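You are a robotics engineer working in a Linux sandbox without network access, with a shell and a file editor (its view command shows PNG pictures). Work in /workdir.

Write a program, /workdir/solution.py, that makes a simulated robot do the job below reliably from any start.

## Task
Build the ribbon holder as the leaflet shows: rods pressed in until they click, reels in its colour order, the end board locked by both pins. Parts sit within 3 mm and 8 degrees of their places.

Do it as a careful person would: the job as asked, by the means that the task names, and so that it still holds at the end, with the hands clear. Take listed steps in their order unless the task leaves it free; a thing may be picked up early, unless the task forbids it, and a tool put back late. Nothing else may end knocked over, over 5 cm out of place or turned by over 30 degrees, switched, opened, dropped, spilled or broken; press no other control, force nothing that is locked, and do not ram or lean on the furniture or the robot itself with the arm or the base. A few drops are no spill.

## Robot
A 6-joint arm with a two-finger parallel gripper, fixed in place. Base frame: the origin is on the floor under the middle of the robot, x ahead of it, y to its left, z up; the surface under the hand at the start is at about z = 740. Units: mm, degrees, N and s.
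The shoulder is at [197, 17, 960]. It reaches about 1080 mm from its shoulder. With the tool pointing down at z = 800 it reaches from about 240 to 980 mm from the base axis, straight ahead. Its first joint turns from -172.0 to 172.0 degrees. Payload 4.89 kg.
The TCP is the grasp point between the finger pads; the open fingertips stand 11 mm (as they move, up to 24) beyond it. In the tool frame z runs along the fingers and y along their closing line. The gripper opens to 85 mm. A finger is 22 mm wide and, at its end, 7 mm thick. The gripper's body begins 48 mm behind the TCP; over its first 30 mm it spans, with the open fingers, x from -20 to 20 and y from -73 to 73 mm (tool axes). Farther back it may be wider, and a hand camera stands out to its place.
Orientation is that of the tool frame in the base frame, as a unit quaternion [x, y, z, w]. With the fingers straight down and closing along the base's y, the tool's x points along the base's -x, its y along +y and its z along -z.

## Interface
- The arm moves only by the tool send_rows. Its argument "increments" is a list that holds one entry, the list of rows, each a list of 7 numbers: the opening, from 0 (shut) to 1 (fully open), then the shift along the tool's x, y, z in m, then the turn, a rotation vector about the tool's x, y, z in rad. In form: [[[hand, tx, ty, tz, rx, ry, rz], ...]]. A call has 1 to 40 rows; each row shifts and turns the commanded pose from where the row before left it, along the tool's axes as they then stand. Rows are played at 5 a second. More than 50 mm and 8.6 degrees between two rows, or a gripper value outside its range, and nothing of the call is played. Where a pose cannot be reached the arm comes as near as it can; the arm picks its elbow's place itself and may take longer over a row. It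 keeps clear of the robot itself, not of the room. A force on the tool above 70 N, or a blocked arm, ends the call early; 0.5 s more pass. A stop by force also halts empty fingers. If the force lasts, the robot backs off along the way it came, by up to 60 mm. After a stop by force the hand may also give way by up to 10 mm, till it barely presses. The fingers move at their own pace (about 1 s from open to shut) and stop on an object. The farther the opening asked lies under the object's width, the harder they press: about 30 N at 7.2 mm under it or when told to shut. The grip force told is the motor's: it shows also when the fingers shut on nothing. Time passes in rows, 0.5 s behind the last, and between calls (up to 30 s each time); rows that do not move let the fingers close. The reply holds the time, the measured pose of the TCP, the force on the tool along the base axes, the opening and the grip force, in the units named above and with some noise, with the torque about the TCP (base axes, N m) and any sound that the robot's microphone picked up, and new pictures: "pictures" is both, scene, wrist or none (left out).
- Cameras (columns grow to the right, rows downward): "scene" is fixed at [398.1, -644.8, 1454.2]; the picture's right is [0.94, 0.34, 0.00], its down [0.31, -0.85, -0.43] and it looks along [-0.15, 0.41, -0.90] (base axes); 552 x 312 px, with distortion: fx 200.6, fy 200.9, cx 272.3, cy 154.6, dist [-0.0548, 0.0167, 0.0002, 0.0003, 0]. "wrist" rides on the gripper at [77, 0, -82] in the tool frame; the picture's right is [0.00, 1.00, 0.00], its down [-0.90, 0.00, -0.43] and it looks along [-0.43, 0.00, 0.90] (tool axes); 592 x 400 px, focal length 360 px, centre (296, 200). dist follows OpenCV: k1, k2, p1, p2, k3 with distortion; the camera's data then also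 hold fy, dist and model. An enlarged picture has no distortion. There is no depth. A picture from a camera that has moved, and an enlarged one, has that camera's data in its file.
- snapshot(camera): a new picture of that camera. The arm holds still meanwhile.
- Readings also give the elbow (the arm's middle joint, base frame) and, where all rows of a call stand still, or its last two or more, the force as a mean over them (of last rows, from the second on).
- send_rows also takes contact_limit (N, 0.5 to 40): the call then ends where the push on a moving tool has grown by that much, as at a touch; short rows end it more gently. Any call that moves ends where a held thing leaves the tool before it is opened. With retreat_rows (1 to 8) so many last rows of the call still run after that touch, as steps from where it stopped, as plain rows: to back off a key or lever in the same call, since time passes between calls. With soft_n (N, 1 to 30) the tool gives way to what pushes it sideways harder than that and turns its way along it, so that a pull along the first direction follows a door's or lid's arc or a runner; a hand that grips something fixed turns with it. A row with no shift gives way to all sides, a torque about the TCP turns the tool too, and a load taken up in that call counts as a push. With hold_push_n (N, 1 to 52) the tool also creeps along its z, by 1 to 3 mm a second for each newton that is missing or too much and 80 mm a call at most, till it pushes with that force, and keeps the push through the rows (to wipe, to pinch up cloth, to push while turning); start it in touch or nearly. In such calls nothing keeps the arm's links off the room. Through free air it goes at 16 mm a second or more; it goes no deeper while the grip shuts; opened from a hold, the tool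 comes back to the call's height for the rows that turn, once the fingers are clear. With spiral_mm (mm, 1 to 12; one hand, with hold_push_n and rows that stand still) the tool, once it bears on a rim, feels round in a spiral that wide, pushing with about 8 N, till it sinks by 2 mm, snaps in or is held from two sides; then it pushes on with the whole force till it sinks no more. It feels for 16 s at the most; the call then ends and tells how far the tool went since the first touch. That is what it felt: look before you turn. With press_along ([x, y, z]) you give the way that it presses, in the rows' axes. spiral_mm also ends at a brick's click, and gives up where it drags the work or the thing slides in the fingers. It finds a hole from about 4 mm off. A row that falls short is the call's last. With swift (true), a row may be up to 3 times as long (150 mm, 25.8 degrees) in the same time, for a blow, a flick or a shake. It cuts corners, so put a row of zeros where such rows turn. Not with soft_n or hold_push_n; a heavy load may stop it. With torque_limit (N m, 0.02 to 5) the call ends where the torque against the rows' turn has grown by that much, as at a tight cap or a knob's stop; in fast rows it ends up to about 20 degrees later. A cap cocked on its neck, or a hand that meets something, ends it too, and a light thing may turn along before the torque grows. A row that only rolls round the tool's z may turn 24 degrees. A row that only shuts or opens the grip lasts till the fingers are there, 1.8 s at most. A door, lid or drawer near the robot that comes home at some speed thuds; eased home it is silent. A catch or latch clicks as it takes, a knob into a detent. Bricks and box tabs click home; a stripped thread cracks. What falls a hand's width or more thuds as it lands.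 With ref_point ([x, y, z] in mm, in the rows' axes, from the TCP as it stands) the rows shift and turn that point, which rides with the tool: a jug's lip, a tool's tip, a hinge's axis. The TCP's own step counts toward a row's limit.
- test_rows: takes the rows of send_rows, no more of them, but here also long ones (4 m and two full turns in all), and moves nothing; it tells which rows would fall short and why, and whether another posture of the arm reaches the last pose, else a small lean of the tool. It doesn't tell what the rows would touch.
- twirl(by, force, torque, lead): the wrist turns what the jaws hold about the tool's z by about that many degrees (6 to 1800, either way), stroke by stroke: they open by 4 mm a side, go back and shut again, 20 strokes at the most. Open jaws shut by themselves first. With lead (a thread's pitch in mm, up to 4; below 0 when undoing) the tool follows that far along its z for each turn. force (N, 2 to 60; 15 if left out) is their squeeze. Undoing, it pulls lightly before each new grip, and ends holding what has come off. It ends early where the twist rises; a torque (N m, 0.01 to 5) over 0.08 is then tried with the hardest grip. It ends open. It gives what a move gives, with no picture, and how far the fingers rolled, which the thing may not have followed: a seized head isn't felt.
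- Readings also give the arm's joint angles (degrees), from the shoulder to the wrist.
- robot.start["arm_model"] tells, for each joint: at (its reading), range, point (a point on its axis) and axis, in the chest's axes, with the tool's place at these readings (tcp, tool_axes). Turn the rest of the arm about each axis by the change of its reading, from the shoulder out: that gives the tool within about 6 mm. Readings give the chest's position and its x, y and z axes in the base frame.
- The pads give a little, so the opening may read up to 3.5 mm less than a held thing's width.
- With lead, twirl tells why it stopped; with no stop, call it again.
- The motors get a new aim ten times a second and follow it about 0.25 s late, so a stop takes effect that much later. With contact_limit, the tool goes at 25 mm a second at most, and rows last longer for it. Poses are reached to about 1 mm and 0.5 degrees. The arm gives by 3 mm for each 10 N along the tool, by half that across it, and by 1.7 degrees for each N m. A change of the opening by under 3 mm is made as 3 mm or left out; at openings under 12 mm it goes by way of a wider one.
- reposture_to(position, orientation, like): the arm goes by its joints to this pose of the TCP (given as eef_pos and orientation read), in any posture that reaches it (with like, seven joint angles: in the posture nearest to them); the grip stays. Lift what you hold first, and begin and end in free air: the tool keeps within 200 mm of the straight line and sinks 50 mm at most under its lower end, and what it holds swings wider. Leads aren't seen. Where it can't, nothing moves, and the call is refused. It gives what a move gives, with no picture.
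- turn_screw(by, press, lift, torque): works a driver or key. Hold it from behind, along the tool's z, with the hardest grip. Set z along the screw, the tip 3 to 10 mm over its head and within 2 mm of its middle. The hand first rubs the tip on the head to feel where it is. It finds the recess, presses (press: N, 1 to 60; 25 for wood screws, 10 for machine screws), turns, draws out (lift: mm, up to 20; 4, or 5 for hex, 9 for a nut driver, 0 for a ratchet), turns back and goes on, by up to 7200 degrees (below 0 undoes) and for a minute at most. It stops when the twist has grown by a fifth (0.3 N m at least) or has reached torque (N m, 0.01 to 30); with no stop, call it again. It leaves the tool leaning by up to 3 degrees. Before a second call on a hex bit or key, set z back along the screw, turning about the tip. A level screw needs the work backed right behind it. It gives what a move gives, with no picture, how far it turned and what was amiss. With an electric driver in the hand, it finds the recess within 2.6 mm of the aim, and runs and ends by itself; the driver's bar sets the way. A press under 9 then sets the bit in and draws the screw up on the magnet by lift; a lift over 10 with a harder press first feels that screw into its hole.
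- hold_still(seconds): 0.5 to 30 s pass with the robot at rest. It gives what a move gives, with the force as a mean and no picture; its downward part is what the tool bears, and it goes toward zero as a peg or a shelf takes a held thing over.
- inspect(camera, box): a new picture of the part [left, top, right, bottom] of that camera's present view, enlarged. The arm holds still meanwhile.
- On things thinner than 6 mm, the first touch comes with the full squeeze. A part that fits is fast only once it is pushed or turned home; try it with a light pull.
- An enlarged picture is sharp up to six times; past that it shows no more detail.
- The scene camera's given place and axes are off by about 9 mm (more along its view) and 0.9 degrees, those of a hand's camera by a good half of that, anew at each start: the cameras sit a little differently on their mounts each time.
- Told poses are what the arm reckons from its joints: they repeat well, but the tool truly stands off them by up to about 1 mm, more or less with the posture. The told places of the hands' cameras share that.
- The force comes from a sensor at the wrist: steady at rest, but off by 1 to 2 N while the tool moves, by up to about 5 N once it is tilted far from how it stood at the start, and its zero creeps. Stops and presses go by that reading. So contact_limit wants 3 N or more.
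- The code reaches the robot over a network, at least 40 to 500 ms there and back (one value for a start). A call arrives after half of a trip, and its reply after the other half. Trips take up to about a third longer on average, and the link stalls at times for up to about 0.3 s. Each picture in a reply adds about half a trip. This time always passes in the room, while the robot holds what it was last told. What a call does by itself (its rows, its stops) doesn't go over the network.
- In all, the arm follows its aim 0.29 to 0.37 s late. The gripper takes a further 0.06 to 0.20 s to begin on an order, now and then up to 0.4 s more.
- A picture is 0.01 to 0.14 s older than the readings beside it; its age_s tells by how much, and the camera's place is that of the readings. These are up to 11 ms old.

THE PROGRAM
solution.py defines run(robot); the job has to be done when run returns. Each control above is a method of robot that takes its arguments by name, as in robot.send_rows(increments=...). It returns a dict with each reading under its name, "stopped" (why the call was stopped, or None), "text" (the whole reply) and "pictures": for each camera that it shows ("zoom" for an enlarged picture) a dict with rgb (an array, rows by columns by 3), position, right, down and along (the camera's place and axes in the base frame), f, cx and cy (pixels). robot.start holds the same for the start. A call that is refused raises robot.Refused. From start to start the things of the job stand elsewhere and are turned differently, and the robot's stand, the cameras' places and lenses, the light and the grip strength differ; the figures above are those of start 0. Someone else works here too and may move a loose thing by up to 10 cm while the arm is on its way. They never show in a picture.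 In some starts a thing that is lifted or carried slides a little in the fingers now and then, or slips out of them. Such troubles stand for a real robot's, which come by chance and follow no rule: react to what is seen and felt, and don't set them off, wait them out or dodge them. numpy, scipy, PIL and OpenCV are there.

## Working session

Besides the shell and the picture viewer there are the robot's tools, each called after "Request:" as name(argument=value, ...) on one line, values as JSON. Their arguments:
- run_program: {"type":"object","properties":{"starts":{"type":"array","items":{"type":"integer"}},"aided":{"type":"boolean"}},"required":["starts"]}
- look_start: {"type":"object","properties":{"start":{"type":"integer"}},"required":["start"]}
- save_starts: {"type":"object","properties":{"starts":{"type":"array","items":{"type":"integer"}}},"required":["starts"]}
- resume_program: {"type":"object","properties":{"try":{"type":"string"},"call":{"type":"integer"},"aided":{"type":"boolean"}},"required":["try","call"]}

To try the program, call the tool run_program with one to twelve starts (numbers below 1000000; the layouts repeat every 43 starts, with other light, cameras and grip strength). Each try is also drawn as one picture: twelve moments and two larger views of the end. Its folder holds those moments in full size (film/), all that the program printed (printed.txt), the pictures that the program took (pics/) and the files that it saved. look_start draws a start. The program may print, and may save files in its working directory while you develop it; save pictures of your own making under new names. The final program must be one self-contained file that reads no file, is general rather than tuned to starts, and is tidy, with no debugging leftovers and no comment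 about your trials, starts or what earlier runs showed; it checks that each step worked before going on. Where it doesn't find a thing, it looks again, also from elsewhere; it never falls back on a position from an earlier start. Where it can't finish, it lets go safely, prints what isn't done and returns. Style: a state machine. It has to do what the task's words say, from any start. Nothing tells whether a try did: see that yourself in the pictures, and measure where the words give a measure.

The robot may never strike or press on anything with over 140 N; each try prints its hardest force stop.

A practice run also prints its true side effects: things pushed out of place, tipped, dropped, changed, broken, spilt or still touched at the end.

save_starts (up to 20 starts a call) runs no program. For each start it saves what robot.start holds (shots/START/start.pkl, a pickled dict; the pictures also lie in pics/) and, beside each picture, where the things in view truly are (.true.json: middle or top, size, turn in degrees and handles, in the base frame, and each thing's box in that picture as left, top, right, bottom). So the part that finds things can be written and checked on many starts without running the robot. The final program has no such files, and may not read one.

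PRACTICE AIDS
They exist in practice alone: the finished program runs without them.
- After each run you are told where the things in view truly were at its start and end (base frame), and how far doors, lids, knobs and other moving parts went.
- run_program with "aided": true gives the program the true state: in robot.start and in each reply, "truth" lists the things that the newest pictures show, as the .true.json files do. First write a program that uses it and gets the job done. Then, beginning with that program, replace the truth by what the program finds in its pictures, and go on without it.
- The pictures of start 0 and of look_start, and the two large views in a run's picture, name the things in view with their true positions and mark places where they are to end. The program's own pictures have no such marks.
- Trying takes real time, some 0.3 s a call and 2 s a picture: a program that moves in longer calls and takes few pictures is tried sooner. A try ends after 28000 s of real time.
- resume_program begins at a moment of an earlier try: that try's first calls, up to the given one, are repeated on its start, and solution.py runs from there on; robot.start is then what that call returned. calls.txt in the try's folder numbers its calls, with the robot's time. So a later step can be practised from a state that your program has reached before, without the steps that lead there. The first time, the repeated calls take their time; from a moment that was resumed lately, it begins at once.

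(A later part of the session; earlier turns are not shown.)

```bash
cd /workdir && sed -n 1560,2046p solution.py
```

```text
            return angles is not None
        return LEAFLET.at(self.room.leaflet).distance(self.arm.kinematics.links(angles)).min() > 65

    def paths(self, goal, detour):
        """Yields clear ways up, across and down to the goal, the lowest first. A detour turns the hand over the holder."""
        arm, start, bodies, points = self.arm, self.arm.aim, self.room.bodies(), self.hand()
        over_holder = [Pose(self.room.holder.at((100, -60, 260)), pose.R) for pose in (start, goal)]
        for height in np.arange(min(start.p[2], goal.p[2]), max(start.p[2], goal.p[2], 1080) + 20, 20):
            first, last = (Pose((*pose.p[:2], max(pose.p[2], height)), pose.R) for pose in (start, goal))
            stops = [first] + over_holder * detour + [last]
            across = [pose for a, b in zip(stops, stops[1:]) for pose in arm.swing(a, b, 40)]
            swept = (pose.at(points) for pose in [first] + across)
            if all(clearance(bodies, hand) > 14 and hand[:, 2].min() > TABLE_Z + 55 for hand in swept):
                up = arm.steps(start, first, 25) + [first] if first.p[2] > start.p[2] + 0.5 else []
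                down = [last, last] + arm.steps(last, goal, 25) if last.p[2] > goal.p[2] + 0.5 else []
                if all(clearance(bodies, pose.at(points)) > 1 for pose in down) and all(map(self.arm_fits, across[::2])):
                    yield up + across + down

    def route(self, goal, then=()):
        """Poses that lead to the goal and that the robot can follow, with those that come then; or None."""
        paths = chain(islice(self.paths(goal, False), 2), islice(self.paths(goal, True), 1)) if self.arm_fits(goal) else ()
        return next((poses for poses in paths if self.arm.allows(poses + list(then))), None)

    def go(self, goal, pictures="none"):
        poses = self.route(goal)
        if poses is None:
            raise NoWay()
        self.arm.glide(poses, 1, pictures)

    def look_at(self, target, distance, yaws, pitches=(5, 20, -12, 35)):
        """A shot of the target from the first of these directions that is open and that the arm can take, or None."""
        facing, bodies = heading(-self.room.holder.R[:, 0]), self.room.bodies()

        def blocked(goal):
            sight = np.outer(np.arange(38, 160, 4), unit(goal.at(CAMERA.p) - target))
            return distance_to(bodies, target + sight).min() < 0

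        goals = [viewpoint(target, distance, facing + yaw, pitch) for yaw, pitch in grid(yaws, pitches)]
        for goal in sorted(goals, key=blocked):
            poses = self.route(goal) if clearance(bodies, goal.at(self.hand())) > 25 else None
            if poses is not None:
                self.arm.glide(poses, 1, "wrist")
                return self.shot()
        return None

    # ------------------------------------------------------------ planning

    def mounting_for(self, held, margin):
        """How the present part, so held, goes into its place with the hand clear of all else; or None."""
        bodies, holder = self.room.bodies(self.thing), self.room.holder
        on, _, off = OPENINGS[self.step.shape.kind]
        for mounting in mountings(self.step, partway=margin < 1):
            outside, entry = way_in(self.step.shape, mounting)
            tools = [holder * mounting.shifted(shift) * held.inv() for shift in (0, entry / 4, entry / 2, entry, outside)]
            checks = [(tools[0], off)] + [(tool, on) for tool in tools]
            if all(clearance(bodies, tool.at(hand_points(opening))) > margin for tool, opening in checks):
                if self.arm_fits(tools[0]) and self.arm_fits(tools[-1]):
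                    return mounting
        return None

    def has_access(self, pose, grasp, bodies, margin):
        """Whether the hand can come down to the present part and shut on it, in a way that has not failed before."""
        tool = pose * grasp.tool
        if tool.R[2, 2] > -0.66 or abs(tool.R[2, 1]) > 0.45:
            return False
        if any(tool.near(other, 8, 9) for other in self.step.failed):
            return False
        spread = np.concatenate([rise(tool, height).at(hand_points(grasp.wide)) for height in (0, 12, 28, 48)])
        swept = np.r_[tool.at(hand_points(grasp.on)), spread]
        return (swept[:, 2].min() > TABLE_Z + 0.8 and distance_to(bodies, swept).min() > margin
                and self.step.shape.at(pose).distance(spread).min() > 0)

    def mounting_grasps(self, place):
        """Yields (pose of the part, grasp) for the ways to take the present part there that serve to mount it."""
        kind, bodies = self.step.shape.kind, self.room.bodies(self.thing)
        on, wide, off = OPENINGS[kind]
        ways = product(likenesses(kind, place, self.room.holder), holds(kind))
        options = sorted(((a + b, pose, tool) for (a, pose), (b, tool) in ways), key=lambda option: option[0])
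        for opening, margin, tight in ((wide, 4.0, 1.2), (on + 9, 1.0, 0.3)):
            mountable = {}
            for _, pose, tool in options:
                grasp = Grasp(tool, on, opening, off, True)
                if mountable.get(tool, True) and self.has_access(pose, grasp, bodies, margin):
                    mountable[tool] = mountable.get(tool) or self.mounting_for(tool.inv(), tight) is not None
                    if mountable[tool] and self.arm_fits(pose * tool):
                        yield pose, grasp

    def shifting_grasps(self, place):
        """Yields (pose of the part, grasp) for the ways to take the present part there just to set it down elsewhere."""
        shape, bodies = self.step.shape, self.room.bodies(self.thing)
        options = sorted(((a / 3 + b, pose, tool, width) for a, pose in likenesses(shape.kind, place, self.room.holder)
                          for b, tool, width in pinches(shape, pose)), key=lambda option: option[0])
        for spare, margin in ((13, 2.0), (8, 0.5), (8, -2.5)):
            for _, pose, tool, width in options:
                grasp = Grasp(tool, width, width + spare, width + 10, False)
                if self.has_access(pose, grasp, bodies, margin) and self.arm_fits(pose * tool):
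                    yield pose, grasp

    def places(self):
        """Yields poses on bare table for the held part, first those at which it can be taken to be mounted."""
        shape, bodies, points = self.step.shape, self.room.bodies(), hand_points(self.grasp.off)
        spots, others = self.room.free_spots(self.thing.pose.p)[:5], []
        for rank, resting in restings(shape, self.held, self.grasp.on):
            turned = [Pose(R=rot_z(yaw)) * resting for yaw in range(0, 360, 45)]
            turned.sort(key=lambda pose: pose.gap(self.arm.pose * self.held)[1])
            for place in (pose.shifted(spot) for spot in spots for pose in turned):
                tool = place * self.held.inv()
                if distance_to(bodies, np.r_[tool.at(points), place.at(shape.extremes)]).min() > 12 and self.arm_fits(tool):
                    if rank < 2 and any(self.mounting_grasps(place)):
                        yield place
                    else:
                        others.append(place)
        yield from others

    # ------------------------------------------------------------ states: getting to know the room

    def seek_holder(self):
        arm, centre = self.arm, self.arm.kinematics.centre
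        bearing = reel_bearing(arm.robot.start["pictures"]["scene"], centre)
        bearing = heading(arm.pose.p - centre) if bearing is None else bearing
        for reach, aside in grid((500, 620), (0, -35, 35, -70, 70)):
            goal = Pose(centre + rot_z(bearing + aside) @ (reach, 0, 1050), hand_down(bearing + aside))
            poses = arm.swing(arm.aim, goal, 40)
            if arm.allows(poses):
                arm.glide(poses, 1, "wrist")
                shot = self.shot()
                holder = find_holder(shot)
                if holder is not None:
                    self.room, self.overview = Room(Pose((*holder.p[:2], TABLE_Z), holder.R)), [shot]
                    return self.calibrate
        return self.finish

    def calibrate(self):
        """Looks at the holder from several sides, to learn its pose and how the camera sits."""
        room, shots = self.room, self.overview
        shots += [self.look_at(room.holder.at((65, 90, 0)), 460, (-80, -50, 0))]
        room.leaflet = find_leaflet([shot for shot in shots if shot], room.holder)
        middle = room.holder.at((65, 0, 30))
        for yaw, pitches in ((-55, (5, 15)), (0, (-15, -5)), (55, (5, -5)), (0, (25, 15))):
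            shots.append(self.look_at(middle, 290, (yaw, 0.6 * yaw), pitches))
        shots.append(self.look_at(middle, 230, (0,), (0, 10)))
        shots[:] = [shot for shot in shots if shot]
        guess = Guess(room.holder, (15, 15, 1), (0.1, 0.1, 3))
        room.holder = fit_edges(shots[1:], HOLDER, guess, (16, 12, 9, 6, 4, 3, 2, 2), lens=self.lens)
        self.lens.balance = white_balance(shots, room.holder)
        for shot in shots:
            shot.colours.clear()
        return self.survey

    def survey(self):
        room = self.room
        views = (((-200, -30), 370, (0, -30, 30)), ((230, 60), 380, (0, -40, -80)), ((390, 0), 380, (-85, -120, -50, 180)))
        shots = [self.look_at(room.holder.at((*spot, 30)), distance, yaws, (-5, 10, 25)) for spot, distance, yaws in views]
        shots = [shot for shot in shots if shot]
        room.leaflet = find_leaflet(self.overview + shots, room.holder) or room.leaflet
        for step in sorted(self.steps, key=lambda step: step.shape.kind != "reel"):
            if step.shape is not ROD:
                room.discover(step.shape, self.overview[:1] + shots)
        room.note_cradle()
        room.note_table(self.overview + shots)
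        return self.study_rest

    def study_rest(self):
        """Takes two close looks at the board and the rest in which it stands."""
        room, shots = self.room, []
        board = next((thing for thing in room.loose if thing.shape is BOARD), None)
        for yaws, back in (((-40, 0, 40), 40), ((-95, -125, 75, -65), 70)):
            if board is not None:
                shot = self.look_at(board.pose.p - back * room.holder.R[:, 0], 260, yaws)
                shots += [shot] * (shot is not None)
                if shot is not None and not room.confirm(board, shot):
                    room.loose.remove(board)
                    board = room.discover(BOARD, shots)
        if board is not None and shots:
            room.note_rest(board.pose, shots)
        return self.next_step

    # ------------------------------------------------------------ states: taking a part

    def next_step(self):
        self.step = next((step for step in self.steps if not step.done), None)
        if self.step is None:
            return self.finish
        self.step.tries += 1
        if self.step.tries > MOST_TRIES:
            return self.finish
        return self.locate if self.step.lead is None else self.search

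    def locate(self):
        """Takes a close look, from the side, at where the part was last seen."""
        room, shape = self.room, self.step.shape
        self.thing = next((thing for thing in room.loose if thing.shape is shape), None)
        if self.thing is None:
            return self.sweep
        yaws = {"board": (-50, -130, 50, 0), "reel": (-35, 35, 0, -70)}.get(shape.kind, (-75, 75, -110, -40, 0, 180))
        shot = self.look_at(self.thing.pose.p, 215, yaws)
        return self.approach if shot is None or self.still_there(shot) else self.next_step

    def still_there(self, shot):
        """Whether the shot shows the present part where it was. If not, that is where a search will begin."""
        if self.room.confirm(self.thing, shot):
            return True
        self.room.loose.remove(self.thing)
        self.step.follow(self.thing.pose.p)
        return False

    def search(self):
        """Looks from three sides at where the part may lie, and once more if the views only half show it."""
        room, step = self.room, self.step
        spot, step.lead = np.array([*step.lead[:2], TABLE_Z + 20]), None
        step.searched.append(spot)
        shots = [self.look_at(spot, 320, yaws) for yaws in ((-20, 0, -45), (-100, -75, -130, -160), (60, 30, 90, 130, 175))]
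        thing = room.discover(step.shape, [shot for shot in shots if shot], fallen=True)
        if thing is not None and (len(thing.shots) < 2 or np.linalg.norm((thing.pose.p - spot)[:2]) > 120):
            if step.follow(thing.pose.p):
                room.loose.remove(thing)
        return self.next_step

    def sweep(self):
        """Looks over the whole table, from two sides, for a sign of the part."""
        room, step = self.room, self.step
        if step.views is None:
            first = (step.searched or [room.holder.at((-200 if step.shape.kind == "reel" else 330, -20, 20))])[0]
            spots = room.holder.at(grid((-330, -140, 50, 250, 450), (-130, 130), [20]))
            spots = spots[np.argsort(np.linalg.norm(spots - first, axis=1))]
            step.views = [(spot, yaw) for yaw in (-20, -110) for spot in spots]
        while step.views:
            spot, yaw = step.views.pop(0)
            shot = self.look_at(spot, 360, yaw + np.array([0, -40, 40, -90, 90, 180]))
            sightings = room.sightings(shot, [shot], step.shape, True) if shot else []
            for share, pose in sorted(sightings, key=lambda found: -found[0]):
                if share > 0.4 and room.has_room(step.shape, pose) and step.follow(pose.p):
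                    return self.next_step
        return self.finish

    def approach(self):
        """Goes to just above the part and looks again, till the hand stands right."""
        arm, thing = self.arm, self.thing
        refused = []
        for pose, grasp in chain(self.mounting_grasps(thing.pose), self.shifting_grasps(thing.pose)):
            tool, arm.opening = pose * grasp.tool, grasp.wide
            if len(refused) < 90 and not any(tool.near(other, 25, 6) for other in refused):
                leeway = [rise(tool, height).shifted(6 * np.r_[way, 0]) for height in (0, 30, 60) for way in COMPASS[::6]]
                poses = self.route(rise(tool, 48), leeway)
                if poses is not None:
                    break
                refused.append(tool)
        else:
            return self.finish
        thing.pose, self.grasp = pose, grasp
        for _ in range(3):
            arm.glide(poses, 1, "wrist")
            if not self.still_there(self.shot()):
                break
            above = rise(thing.pose * grasp.tool, 48)
            if above.near(arm.pose, 5, 20):
                return self.take
            if not above.near(arm.pose, 25, 20):
                return self.next_step
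            poses = arm.steps(arm.aim, above, 10)
        self.step.failed.append(tool)
        return self.next_step

    def take(self):
        arm, step, thing, grasp = self.arm, self.step, self.thing, self.grasp
        tool = thing.pose * grasp.tool
        arm.move(rise(tool, 42))
        if arm.feel(tool, 5) or arm.pose.gap(tool)[0] < 2.5:
            arm.grip(0)
            if abs(arm.width - grasp.on) < 3.5:
                self.room.loose.remove(thing)
                self.held, arm.held_width = grasp.tool.inv().shifted(arm.pose.local(tool.p) * (1, 0, 1)), arm.width
                self.jams, step.presses, step.searched, step.views = 0, 0, [], None
                free = arm.aim.shifted(self.room.way_out(thing))
                if (free.near(arm.aim, 1, 1) or arm.feel(free, 20)) and arm.feel(rise(free, 22), 20):
                    return self.carry if grasp.mounts else self.put_down
                arm.move(tool)
                self.held = None
                self.room.loose.insert(0, thing)
            arm.grip(grasp.wide)
        step.failed.append(tool)
        arm.move(rise(arm.pose, 42))
        return self.next_step

    def put_down(self):
        """Sets the held part down on bare table, to take it anew."""
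        arm, thing = self.arm, self.thing
        for place in self.places():
            poses = self.route((place * self.held.inv()).shifted(50 * UP))
            if poses is not None:
                arm.glide(poses, 1, "wrist")
                self.measure(self.shot())
                tool = place * self.held.inv()
                arm.trim(tool.shifted(20 * UP))
                arm.feel(tool.shifted(-8 * UP), 4, 1.5)
                self.release(0.5)
                thing.pose, thing.trust, self.step.failed = place, 2.0, []
                self.room.loose.insert(0, thing)
                return self.next_step
        return self.finish

    def release(self, lift=0.0):
        """Takes the load off the held part, opens the fingers a little and draws them away."""
        arm = self.arm
        arm.move(arm.pose.shifted(lift * UP))
        self.thing.pose, self.thing.shots, self.held = arm.pose * self.held, [], None
        arm.grip(self.grasp.off)
        arm.move(arm.aim * Pose((0, 0, -45)), pace=10)

    # ------------------------------------------------------------ states: mounting it

    def tool_at(self, shift):
        """The tool pose that has the held part at that shift from its place."""
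        return self.site * self.mounting.shifted(np.array(shift, float)) * self.held.inv()

    def off_place(self):
        """The held part's present shift from its place."""
        return self.site.local((self.arm.pose * self.held).p) - self.mounting.p

    def measure(self, shot):
        """Finds in one shot how the part lies in the fingers, and the holder behind it. Returns whether it could."""
        shape, tool = self.thing.shape, shot.tool
        share, pose = find_in_hand(shot, shape, tool * self.held)
        if share < 0.35:
            return False
        self.held = tool.inv() * pose
        others = [thing.body for thing in self.room.mounted] + [shape.at(pose)]
        guess = Guess(self.room.holder, (0.7, 0.7, 0.5), (0.05, 0.05, 0.15))
        self.site = fit_edges([shot], HOLDER, guess, (4, 3, 2), others)
        return True

    def carry(self):
        """Brings the part before its place and measures it there, till the two agree."""
        shape, self.site = self.step.shape, self.room.holder
        for _ in range(3):
            self.mounting = self.mounting_for(self.held, 1.2) or self.mounting_for(self.held, 0.0)
            if self.mounting is None:
                break
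            outside, entry = way_in(shape, self.mounting)
            self.go(self.tool_at(outside), "wrist")
            if not self.measure(self.shot()):
                break
            if self.tool_at(outside).near(self.arm.pose, 4, 3):
                self.arm.trim(self.tool_at(entry))
                return getattr(self, "fit_" + shape.kind)
        return self.put_down

    def fit_rod(self):
        arm = self.arm
        arm.feel(self.tool_at((6, 0, 0)), 11, 3)
        if self.off_place()[0] > 10:
            return self.back_off
        self.step.clicked = "snap" in arm.heard
        arm.feel(self.tool_at((-9, 0, 0)), 24, 3)
        self.step.clicked |= "snap" in arm.heard
        return self.let_go

    def slide_on(self, height, limit):
        """Slides the held part along the rods, giving way where they push it aside, and trims it to its place."""
        arm, free = self.arm, self.arm.force
        for _ in range(5):
            arrived = arm.feel(self.tool_at((0, 0, height)), limit, 4)
            aside = (arm.force - free) @ self.site.R * (0, 1, 1)
            if arrived or self.off_place()[0] < 2 or np.linalg.norm(aside) < 1.5:
                break
            self.site = self.site.shifted(self.site.R @ unit(aside))
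            arm.move(self.tool_at((self.off_place()[0], 0, height)))
        if arrived and 0.3 < abs(self.off_place()[0]) < 3:
            arm.aim, arm.agreed = arm.pose, 1
            arm.feel(self.tool_at(self.off_place() * (0, 1, 1)), limit, 4)
        return self.back_off if self.off_place()[0] > 5 else self.let_go

    def fit_reel(self):
        return self.slide_on(0, 8)

    def fit_board(self):
        """Stands the board on the plate and grips it anew, which sets it level, then slides it over the rods."""
        arm = self.arm
        ahead = way_in(BOARD, self.mounting)[1][0]
        if arm.feel(self.tool_at((ahead, 0, -7)), 4, 1):
            return self.back_off
        standing = self.site * self.mounting.shifted(self.off_place() * (1, 1, 0))
        arm.grip(self.grasp.on + 5)
        if not arm.pose.near(standing * self.grasp.tool, 3, 3):
            arm.feel(standing * self.grasp.tool, 4, 3)
        arm.grip(0)
        self.held, arm.held_width = arm.pose.inv() * standing, arm.width
        arm.trim(self.tool_at((ahead, 0, 0.4)))
        return self.slide_on(0.4, 10)

    def fit_pin(self):
        """Lowers the pin into its hole. Where it stands on the rim, tries a little to each side."""
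        arm = self.arm
        for x, y in ((0, 0), (1.1, 0), (-1.1, 0), (0, 1.1), (0, -1.1)):
            if x or y:
                arm.feel(self.tool_at((x, y, 16)), 20, 3)
            arm.feel(self.tool_at((x, y, -5)), 8, 1.5)
            if self.off_place()[2] < 5:
                return self.let_go
        return self.back_off

    def back_off(self):
        """The part did not go in: draws it out again, to measure it again or to take it anew."""
        self.jams += 1
        entry = way_in(self.step.shape, self.mounting)[1]
        self.arm.feel(self.tool_at(self.off_place() * (1 + self.step.inward) - self.step.inward * np.abs(entry)), 20)
        return self.carry if self.jams < 3 and self.step.shape is not ROD else self.put_down

    def let_go(self):
        self.release()
        return self.check

    def check(self):
        """Looks whether the part is in its place. If not, it is pressed home or else sought, to be taken anew."""
        room, step, proud = self.room, self.step, None
        for yaws in ((0, -30, 30), (-60, 60, -90)):
            shot = self.look_at(room.holder.at(step.place.p), 215, yaws) if proud is None else None
            proud = proud if shot is None else room.stands_proud(step, shot)
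        if proud is not None:
            slack, most_presses = SEATING[step.shape.kind]
            if proud < slack + 0.5 * step.presses and (step.clicked or step.shape is not ROD):
                self.thing.pose, step.done = room.holder * step.place, True
                room.mounted.append(self.thing)
                return self.next_step
            if step.presses < most_presses:
                self.proud = proud
                return self.press
        step.follow(self.thing.pose.p)
        return self.next_step

    def press(self):
        """Pushes the part the rest of its way with the shut fingers."""
        arm, step = self.arm, self.step
        step.presses += 1
        arm.grip(0)
        home, inward = self.room.holder * pusher(step), self.room.holder.R @ step.inward
        before = home.shifted(-(self.proud + 8) * inward)
        self.go(before.shifted(45 * UP))
        arm.feel(before, 5)
        force, beyond = (38, 13) if step.shape is ROD else (10, 0.5)
        firm = not arm.feel(home.shifted(beyond * inward), force, 3)
        step.clicked |= firm or "snap" in arm.heard
        arm.move(before, before.shifted(45 * UP))
        return self.check

    # ------------------------------------------------------------ states: trouble, and the end

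    def after_slip(self):
        """The part has left the fingers: it may have stayed on its way in, else it lies near."""
        arm, thing = self.arm, self.thing
        thing.pose, thing.shots, self.held = arm.pose * self.held, [], None
        arm.feel(arm.aim.shifted(45 * UP), 15)
        arm.grip(self.grasp.wide)
        off = self.room.holder.local(thing.pose.p) - self.step.place.p
        if np.linalg.norm(off) < np.linalg.norm(way_in(thing.shape, self.step.place)[1]):
            return self.check
        self.step.follow(thing.pose.p)
        return self.next_step

    def after_bump(self):
        """A move or a look has failed: rises clear and tries the step again."""
        self.bumps += 1
        if self.bumps > MOST_BUMPS:
            return self.finish if self.bumps < MOST_BUMPS + 4 else self.report
        self.arm.feel(self.arm.aim.shifted(40 * UP), 15)
        if self.held is None:
            return self.next_step if self.steps[0].tries else self.seek_holder
        return self.carry if self.bumps % 2 and self.grasp.mounts else self.put_down

    def finish(self):
        """Leaves nothing in the hand and lifts it clear."""
        arm = self.arm
        if self.held is not None:
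            arm.held_width = None
            arm.feel(Pose((*arm.aim.p[:2], TABLE_Z + 10), arm.aim.R), 4, 3)
            self.release(0.5)
        arm.feel(Pose((*arm.aim.p[:2], max(arm.aim.p[2], TABLE_Z + 200)), arm.aim.R), 10)
        return self.report

    def report(self):
        missing = [step.name for step in self.steps if not step.done]
        print("Not done: " + ", ".join(missing) if missing else "The ribbon holder is built.")
        return None


def run(robot):
    Job(robot).run()
```

```bash
cd /workdir && mkdir -p tmp && cat > tmp/seq.py <<'E'
import sys, glob, os, json, cv2, numpy as np
d=sys.argv[1]; a=int(sys.argv[2]); b=int(sys.argv[3]); out=sys.argv[4]
fs=sorted(glob.glob(d+'/pics/*_wrist.png'), key=lambda f:int(os.path.basename(f).split('_')[0]))
fs=[f for f in fs if a<=int(os.path.basename(f).split('_')[0])<=b]
print([os.path.basename(f).split('_')[0] for f in fs])
ims=[]
for f in fs[:20]:
    im=cv2.resize(cv2.imread(f),(370,250),interpolation=cv2.INTER_AREA); cv2.putText(im,os.path.basename(f).split('_')[0],(4,16),0,0.55,(0,255,255),2); ims.append(im)
while len(ims)%4: ims.append(np.zeros_like(ims[0]))
cv2.imwrite(out,np.vstack([np.hstack(ims[i:i+4]) for i in range(0,len(ims),4)]))
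E
python3 tmp/seq.py runs/037_start770173 240 420 tmp/seq1.png; sed -n '225,420p' runs/037_start770173/calls.txt | awk '{printf "%s:%s%s ", $1,$2,($4=="test_rows"?"t":"")}'
```

```text
['242', '245', '247', '248', '254', '265', '267', '269', '276', '287', '295', '324', '331', '333', '348', '365', '367', '369', '376', '389', '407', '409', '418', '420']
225:454.4 226:455.0t 227:458.0 228:458.7t 229:460.6 230:462.1 231:465.1 232:467.7 233:469.9 234:470.3t 235:475.5 236:478.1 237:479.4 238:480.8 239:484.6 240:486.0 241:487.2 242:488.9 243:490.9 244:491.3t 245:493.1 246:493.7t 247:494.1t 248:494.5t 249:494.9t 250:495.3t 251:495.7t 252:496.1t 253:499.1 254:499.8t 255:500.2t 256:500.7t 257:501.1t 258:501.5t 259:501.9t 260:502.3t 261:502.7t 262:503.2t 263:503.6t 264:504.0t 265:504.4t 266:504.9t 267:505.2t 268:505.7t 269:506.1t 270:506.5t 271:506.9t 272:507.3t 273:507.8t 274:508.2t 275:508.6t 276:509.0t 277:509.4t 278:509.9t 279:510.3t 280:510.7t 281:511.1t 282:513.7 283:515.2 284:518.2 285:520.1 286:522.3 287:522.8t 288:526.5 289:527.9t 290:530.3 291:533.2 292:534.5 293:535.9 294:539.2 295:540.8 296:542.3 297:544.1 298:545.5 299:546.9 300:548.3 301:550.1 302:551.7 303:552.1t 304:555.1 305:557.8 306:559.2 307:560.6 308:563.8 309:565.4 310:567.2 311:568.6 312:570.0 313:571.3 314:573.9 315:575.3 316:576.5 317:578.5 318:580.5 319:580.9t 320:584.7 321:585.3t 322:588.5 323:589.2t 324:593.4 325:594.8 326:597.8 327:599.7 328:601.9 329:602.4t 330:606.4 331:608.5 332:610.7 333:612.3 334:614.6 335:616.2 336:618.4 337:619.9 338:622.0 339:623.6 340:626.0 341:627.4 342:627.8t 343:631.1 344:633.3 345:634.7 346:636.0 347:638.4 348:640.0 349:642.2 350:643.8 351:646.0 352:647.6 353:649.8 354:651.4 355:655.0 356:656.1 357:658.1 358:660.1 359:660.5t 360:667.3 361:668.0t 362:670.7 363:671.6t 364:672.0t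 365:672.4t 366:672.8t 367:673.2t 368:673.6t 369:674.0t 370:676.0 371:676.6t 372:679.2 373:680.0t 374:681.8 375:682.4t 376:685.8 377:686.4t 378:692.0 379:694.1t 380:698.8 381:699.6t 382:703.8 383:705.2 384:708.2 385:710.0 386:712.2 387:712.6t 388:716.4 389:718.5 390:719.9 391:721.2 392:723.5 393:725.2 394:727.3 395:728.9 396:731.0 397:732.6 398:734.8 399:736.3 400:738.4 401:739.8 402:740.2t 403:743.6 404:745.8 405:748.0 406:749.6 407:751.8 408:753.3 409:755.5 410:757.0 411:759.1 412:760.7 413:763.1 414:764.5 415:764.9t 416:768.2 417:770.4 418:771.8 419:773.2 420:775.4 
```

View /workdir/tmp/seq1.png

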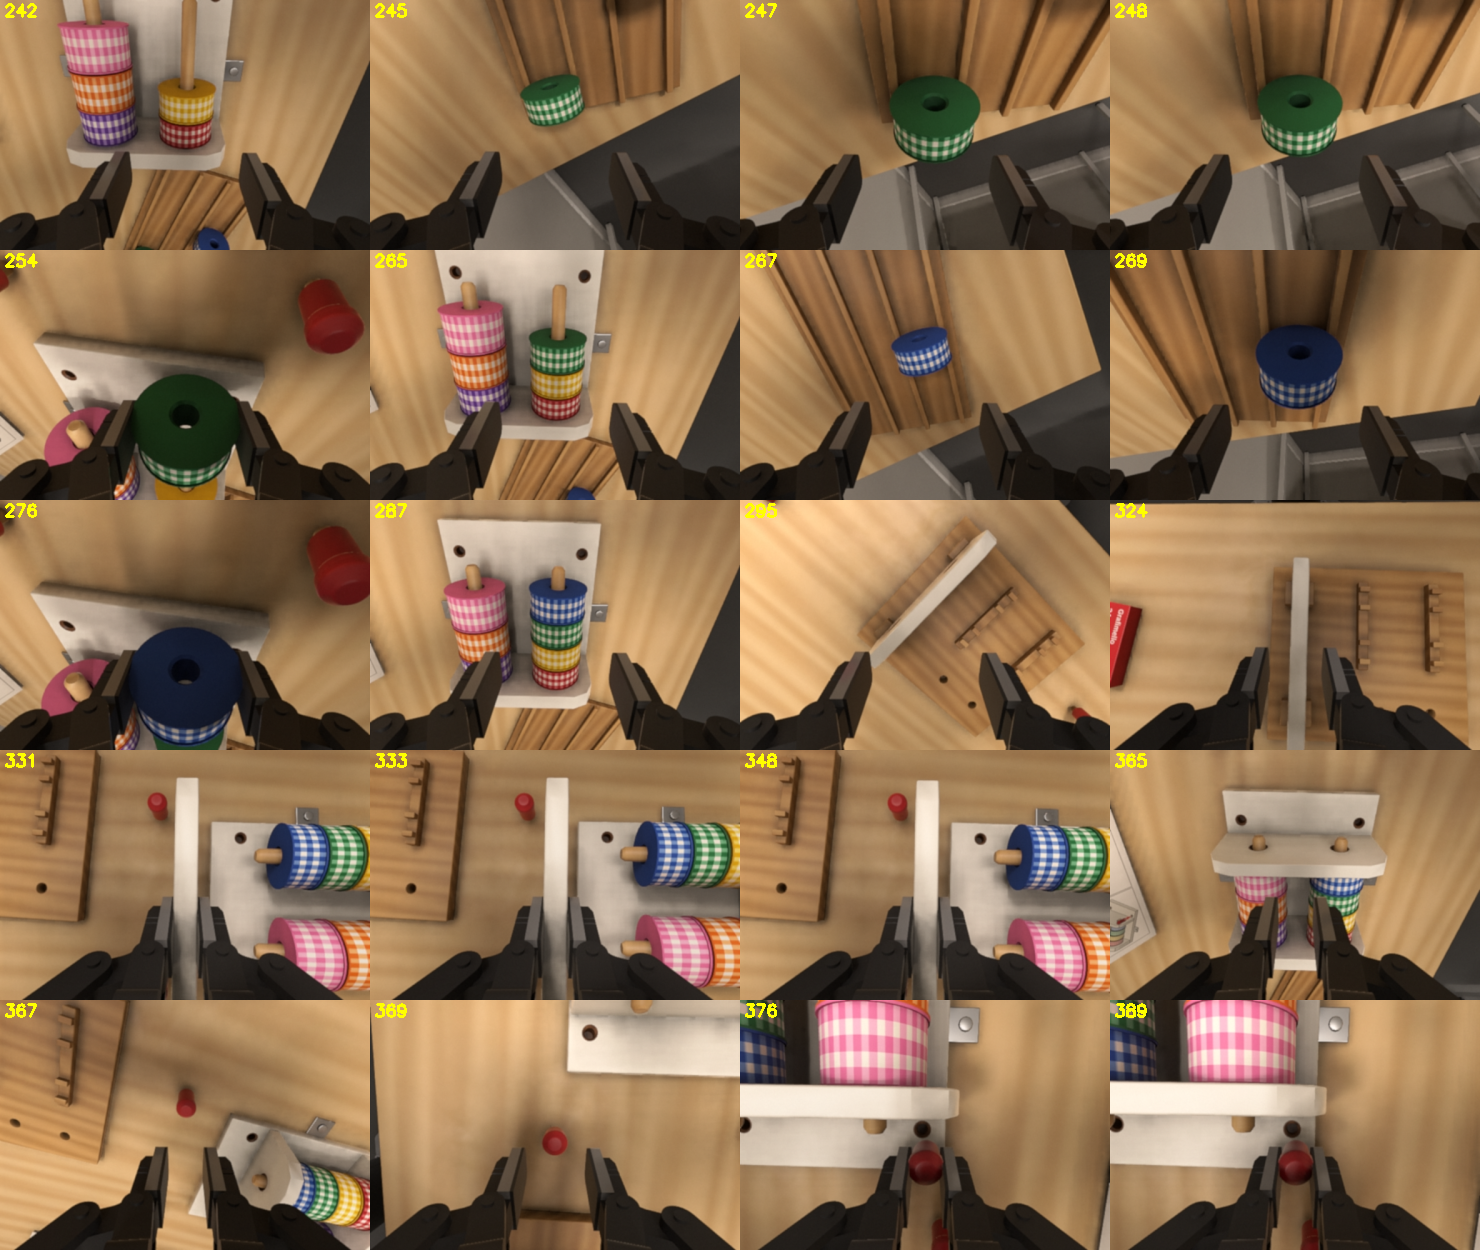

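```bash
cd /workdir && python3 tmp/seq.py runs/037_start770173 400 600 tmp/seq2.png; python3 tmp/seq.py runs/037_start770173 1400 1800 tmp/seq3.png
```

```text
['407', '409', '418', '420', '422', '424', '426', '428', '430', '437', '452', '466', '482', '491', '493', '500', '513', '529', '543', '553', '555', '561', '577', '592']
['1403', '1418', '1429', '1431', '1437', '1451', '1465', '1482']
```

View /workdir/tmp/seq2.png

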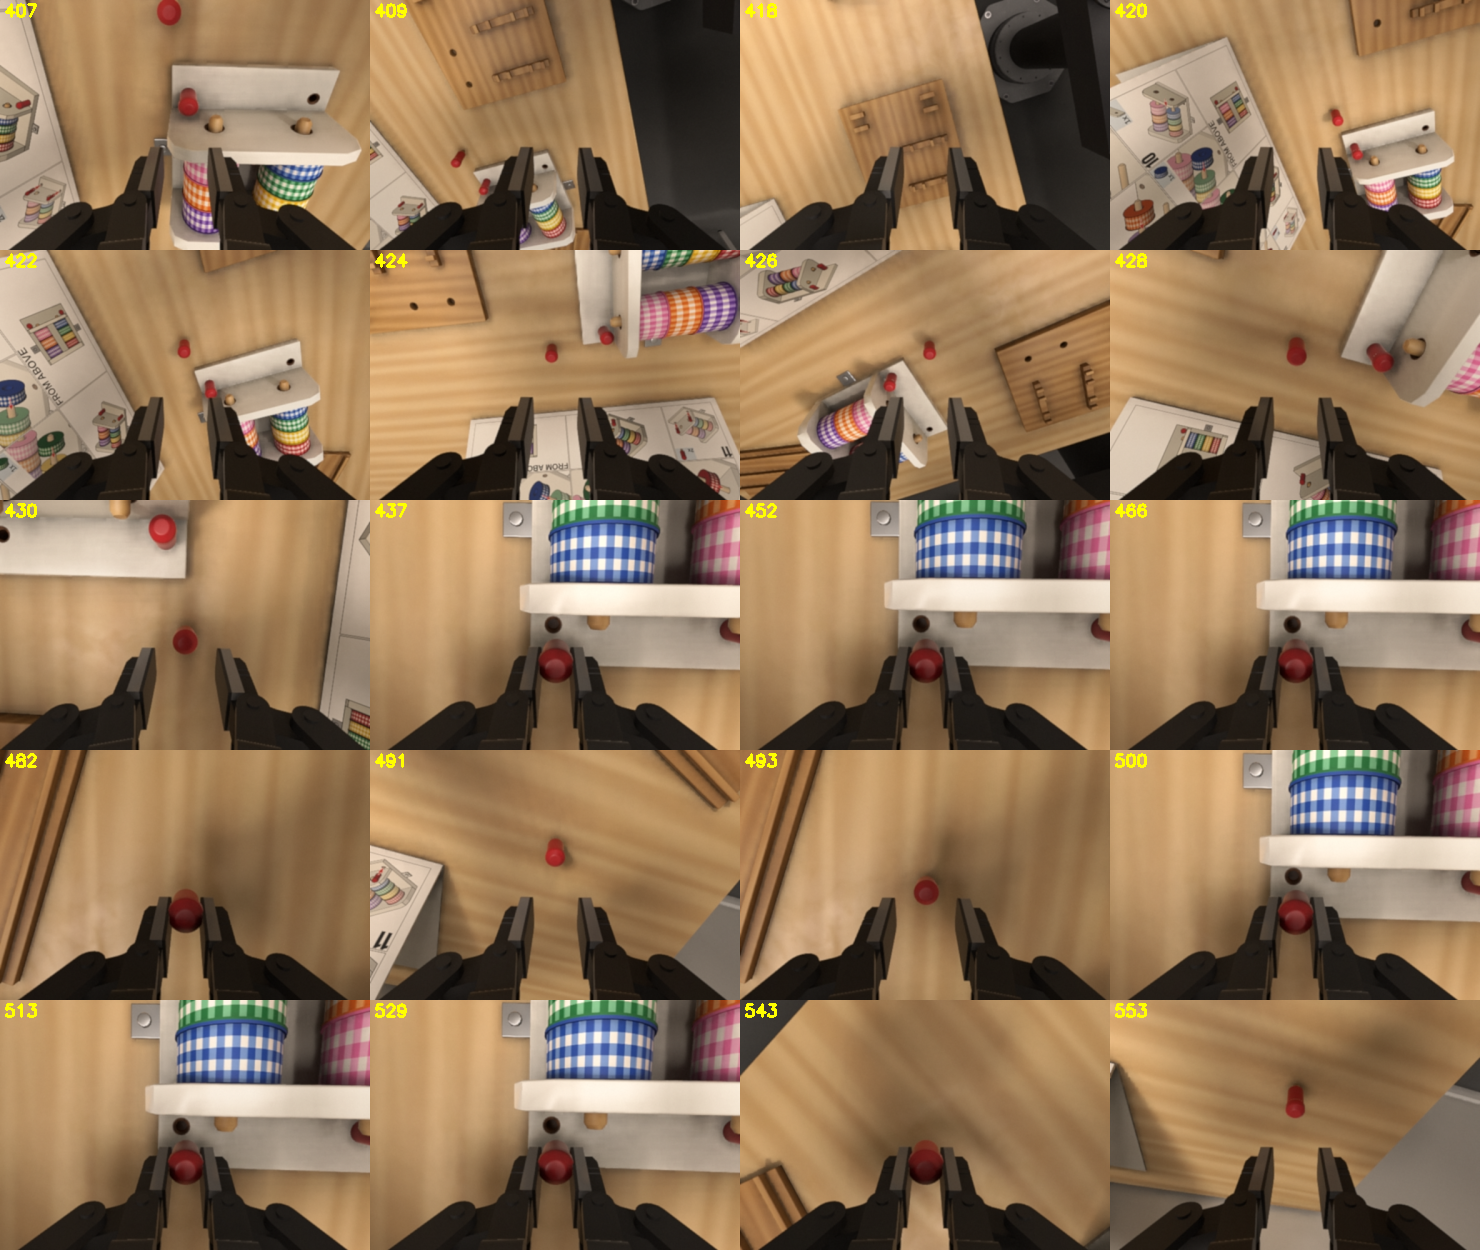

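```bash
cd /workdir && cat runs/037_start770173/pics/012_wrist.json; echo; sed -n 812,900p solution.py; python3 tmp/seq.py runs/037_start770173 0 100 tmp/seq1.png
```

```text
{"position": [311.6, -671.7, 1033.2], "right": [-0.8155, 0.5787, -0.0065], "down": [0.4968, 0.7059, 0.505], "along": [0.2967, 0.4086, -0.8631], "f": 359.7, "cx": 296.0, "cy": 200.0, "age_s": 0.09}
    seen = seen[np.argsort(seen.max(1))[:len(seen) // 2]]
    return np.median(seen.mean(1, keepdims=True) / seen, axis=0).astype(np.float32)


# ---------------------------------------------------------------- finding loose parts

COMPASS = np.c_[np.cos(np.arange(24) * np.pi / 12), np.sin(np.arange(24) * np.pi / 12)]
STANDING = rot_y(-90)


def patches(shot, colour, gap, least, hidden):
    """Outlines of the patches of a colour, with gaps closed; gap and least are in pixels."""
    mask = ((shot.colour(colour) > 0.5) & (shot.open_view > 0) & ~hidden).astype(np.uint8)
    mask = cv2.medianBlur(mask, 3)
    mask = cv2.morphologyEx(mask, cv2.MORPH_CLOSE, cv2.getStructuringElement(cv2.MORPH_ELLIPSE, (int(gap) | 1,) * 2))
    outlines, _ = cv2.findContours(mask, cv2.RETR_EXTERNAL, cv2.CHAIN_APPROX_NONE)
    outlines = [outline for outline in outlines if cv2.contourArea(outline) > least]
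    return [outline[:, 0].astype(float) for outline in sorted(outlines, key=cv2.contourArea, reverse=True)]


def match_surface(shot, shape, pose, maps, span):
    """Slides a round part over the picture, by up to span, to where its colours fit. Returns the score and the shift."""
    points, normals, areas, woven = shape.skin
    weights = areas * np.maximum((normals * unit(pose.local(shot.camera.p) - points)).sum(1) - 0.1, 0)
    points, woven, weights = points[weights > 0], woven[weights > 0], weights[weights > 0]
    scale = shot.scale(pose.p)
    outline = shot.project(pose.at(shape.corners))
    hull = outline[(outline @ COMPASS.T).argmax(0)] + 0.12 * shape.radius * scale * COMPASS
    ring = np.r_[hull, (hull + np.roll(hull, 1, 0)) / 2]
    shifts = grid(*[np.linspace(-span, span, 17)] * 2)[:, None] * scale
    inside = shot.sample(maps, shot.project(pose.at(points)) + shifts)[:, np.arange(len(points)), woven]
    scores = inside @ weights / weights.sum() - 1.5 * shot.sample(maps, ring + shifts)[..., 2].mean(1)
    return scores.max(), shifts[scores.argmax(), 0]


def surface_maps(shot, colour, scale):
    """For each pixel: how well it does for a plain face, for ribbon, and how badly for the part's surroundings."""
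    plain = shot.colour(colour)
    saturation = 1 - shot.rgb.min(2) / (shot.rgb.max(2) + 8)
    kernel = np.ones((int(8 * scale) | 1,) * 2, np.uint8)
    most, least = (cv2.morphologyEx(saturation, operation, kernel) for operation in (cv2.MORPH_CLOSE, cv2.MORPH_OPEN))
    checks = ramp(most - least, 0.1, 0.22)
    maps = np.dstack([plain, np.maximum(checks, 0.4 * plain), plain]).astype(np.float32)
    unseen = shot.open_view == 0
    unseen[[0, -1]] = unseen[:, [0, -1]] = True
    maps[unseen] = (0.5, 0.5, 0)
    return maps


def roundness(shot, a, b):
    """For bars from a to b, at points along each: how plainly the shot darkens to both its sides, and whether it shows."""
    points = a[:, None] + (b - a)[:, None] * np.linspace(0, 1, 16)[:, None]
    across = unit(np.cross((b - a)[:, None], points - shot.camera.p))
    shade = [shot.sample(shot.colour("pale wood"), shot.project(points + offset * across))
             for offset in (-7, -5.8, -3, 3, 5.8, 7)]
    drop = np.minimum(shade[2] - np.minimum(shade[0], shade[1]), shade[3] - np.minimum(shade[4], shade[5]))
    return ramp(drop, 0.05, 0.25), shot.shows(shot.project(points).reshape(-1, 2), 8).reshape(drop.shape)


def borne_out(shot, shape, pose, others):
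    """How well the shot bears the pose out (0 to 1), and how much that counts (0 where it is out of view)."""
    share, in_view = support(shot, shape, pose, others)
    if shape is ROD:
        plain, seen = roundness(shot, pose.at([(-50, 0, 0)]), pose.at([(60, 0, 0)]))
        share = max(share, (share + plain[seen].sum() / max(seen.sum(), 8)) / 2)
    return share, float(ramp(in_view, 0.15, 0.5))


def levelled(shape, pose):
    """The pose of a resting part with its axes set level or plumb."""
    R = pose.R
    for k in range(1 + (shape is BOARD)):
        level = UP * np.sign(R[2, k]) if abs(R[2, k]) > 0.7 else unit(R[:, k] * (1, 1, 0))
        R = turn(np.cross(R[:, k], level)) @ R
    return Pose(pose.p, R)


def askew(shape, pose):
    return bool(pose.gap(levelled(shape, pose))[1] > 4.5)


def fit_freely(shots, shape, pose, others, reaches):
    """Fits a part that may lie anyhow to the shots."""
    guess = Guess(pose, (0.5 if shape is ROD else 12, 12, 12), (12 if shape is BOARD else 0.01, 12, 12), pose.R)
    return fit_edges(shots, shape, guess, reaches, others)


def settle(shots, shape, pose, others, reaches=(6, 4, 3, 2), height=None):
    """Fits a part that rests on something to the shots; height is how far it may rise or sink."""
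['000', '002', '004', '007', '009', '012', '014', '017', '019', '022', '024', '027', '030', '032', '035', '043', '052', '064', '067', '075', '085', '087', '090', '097']
```

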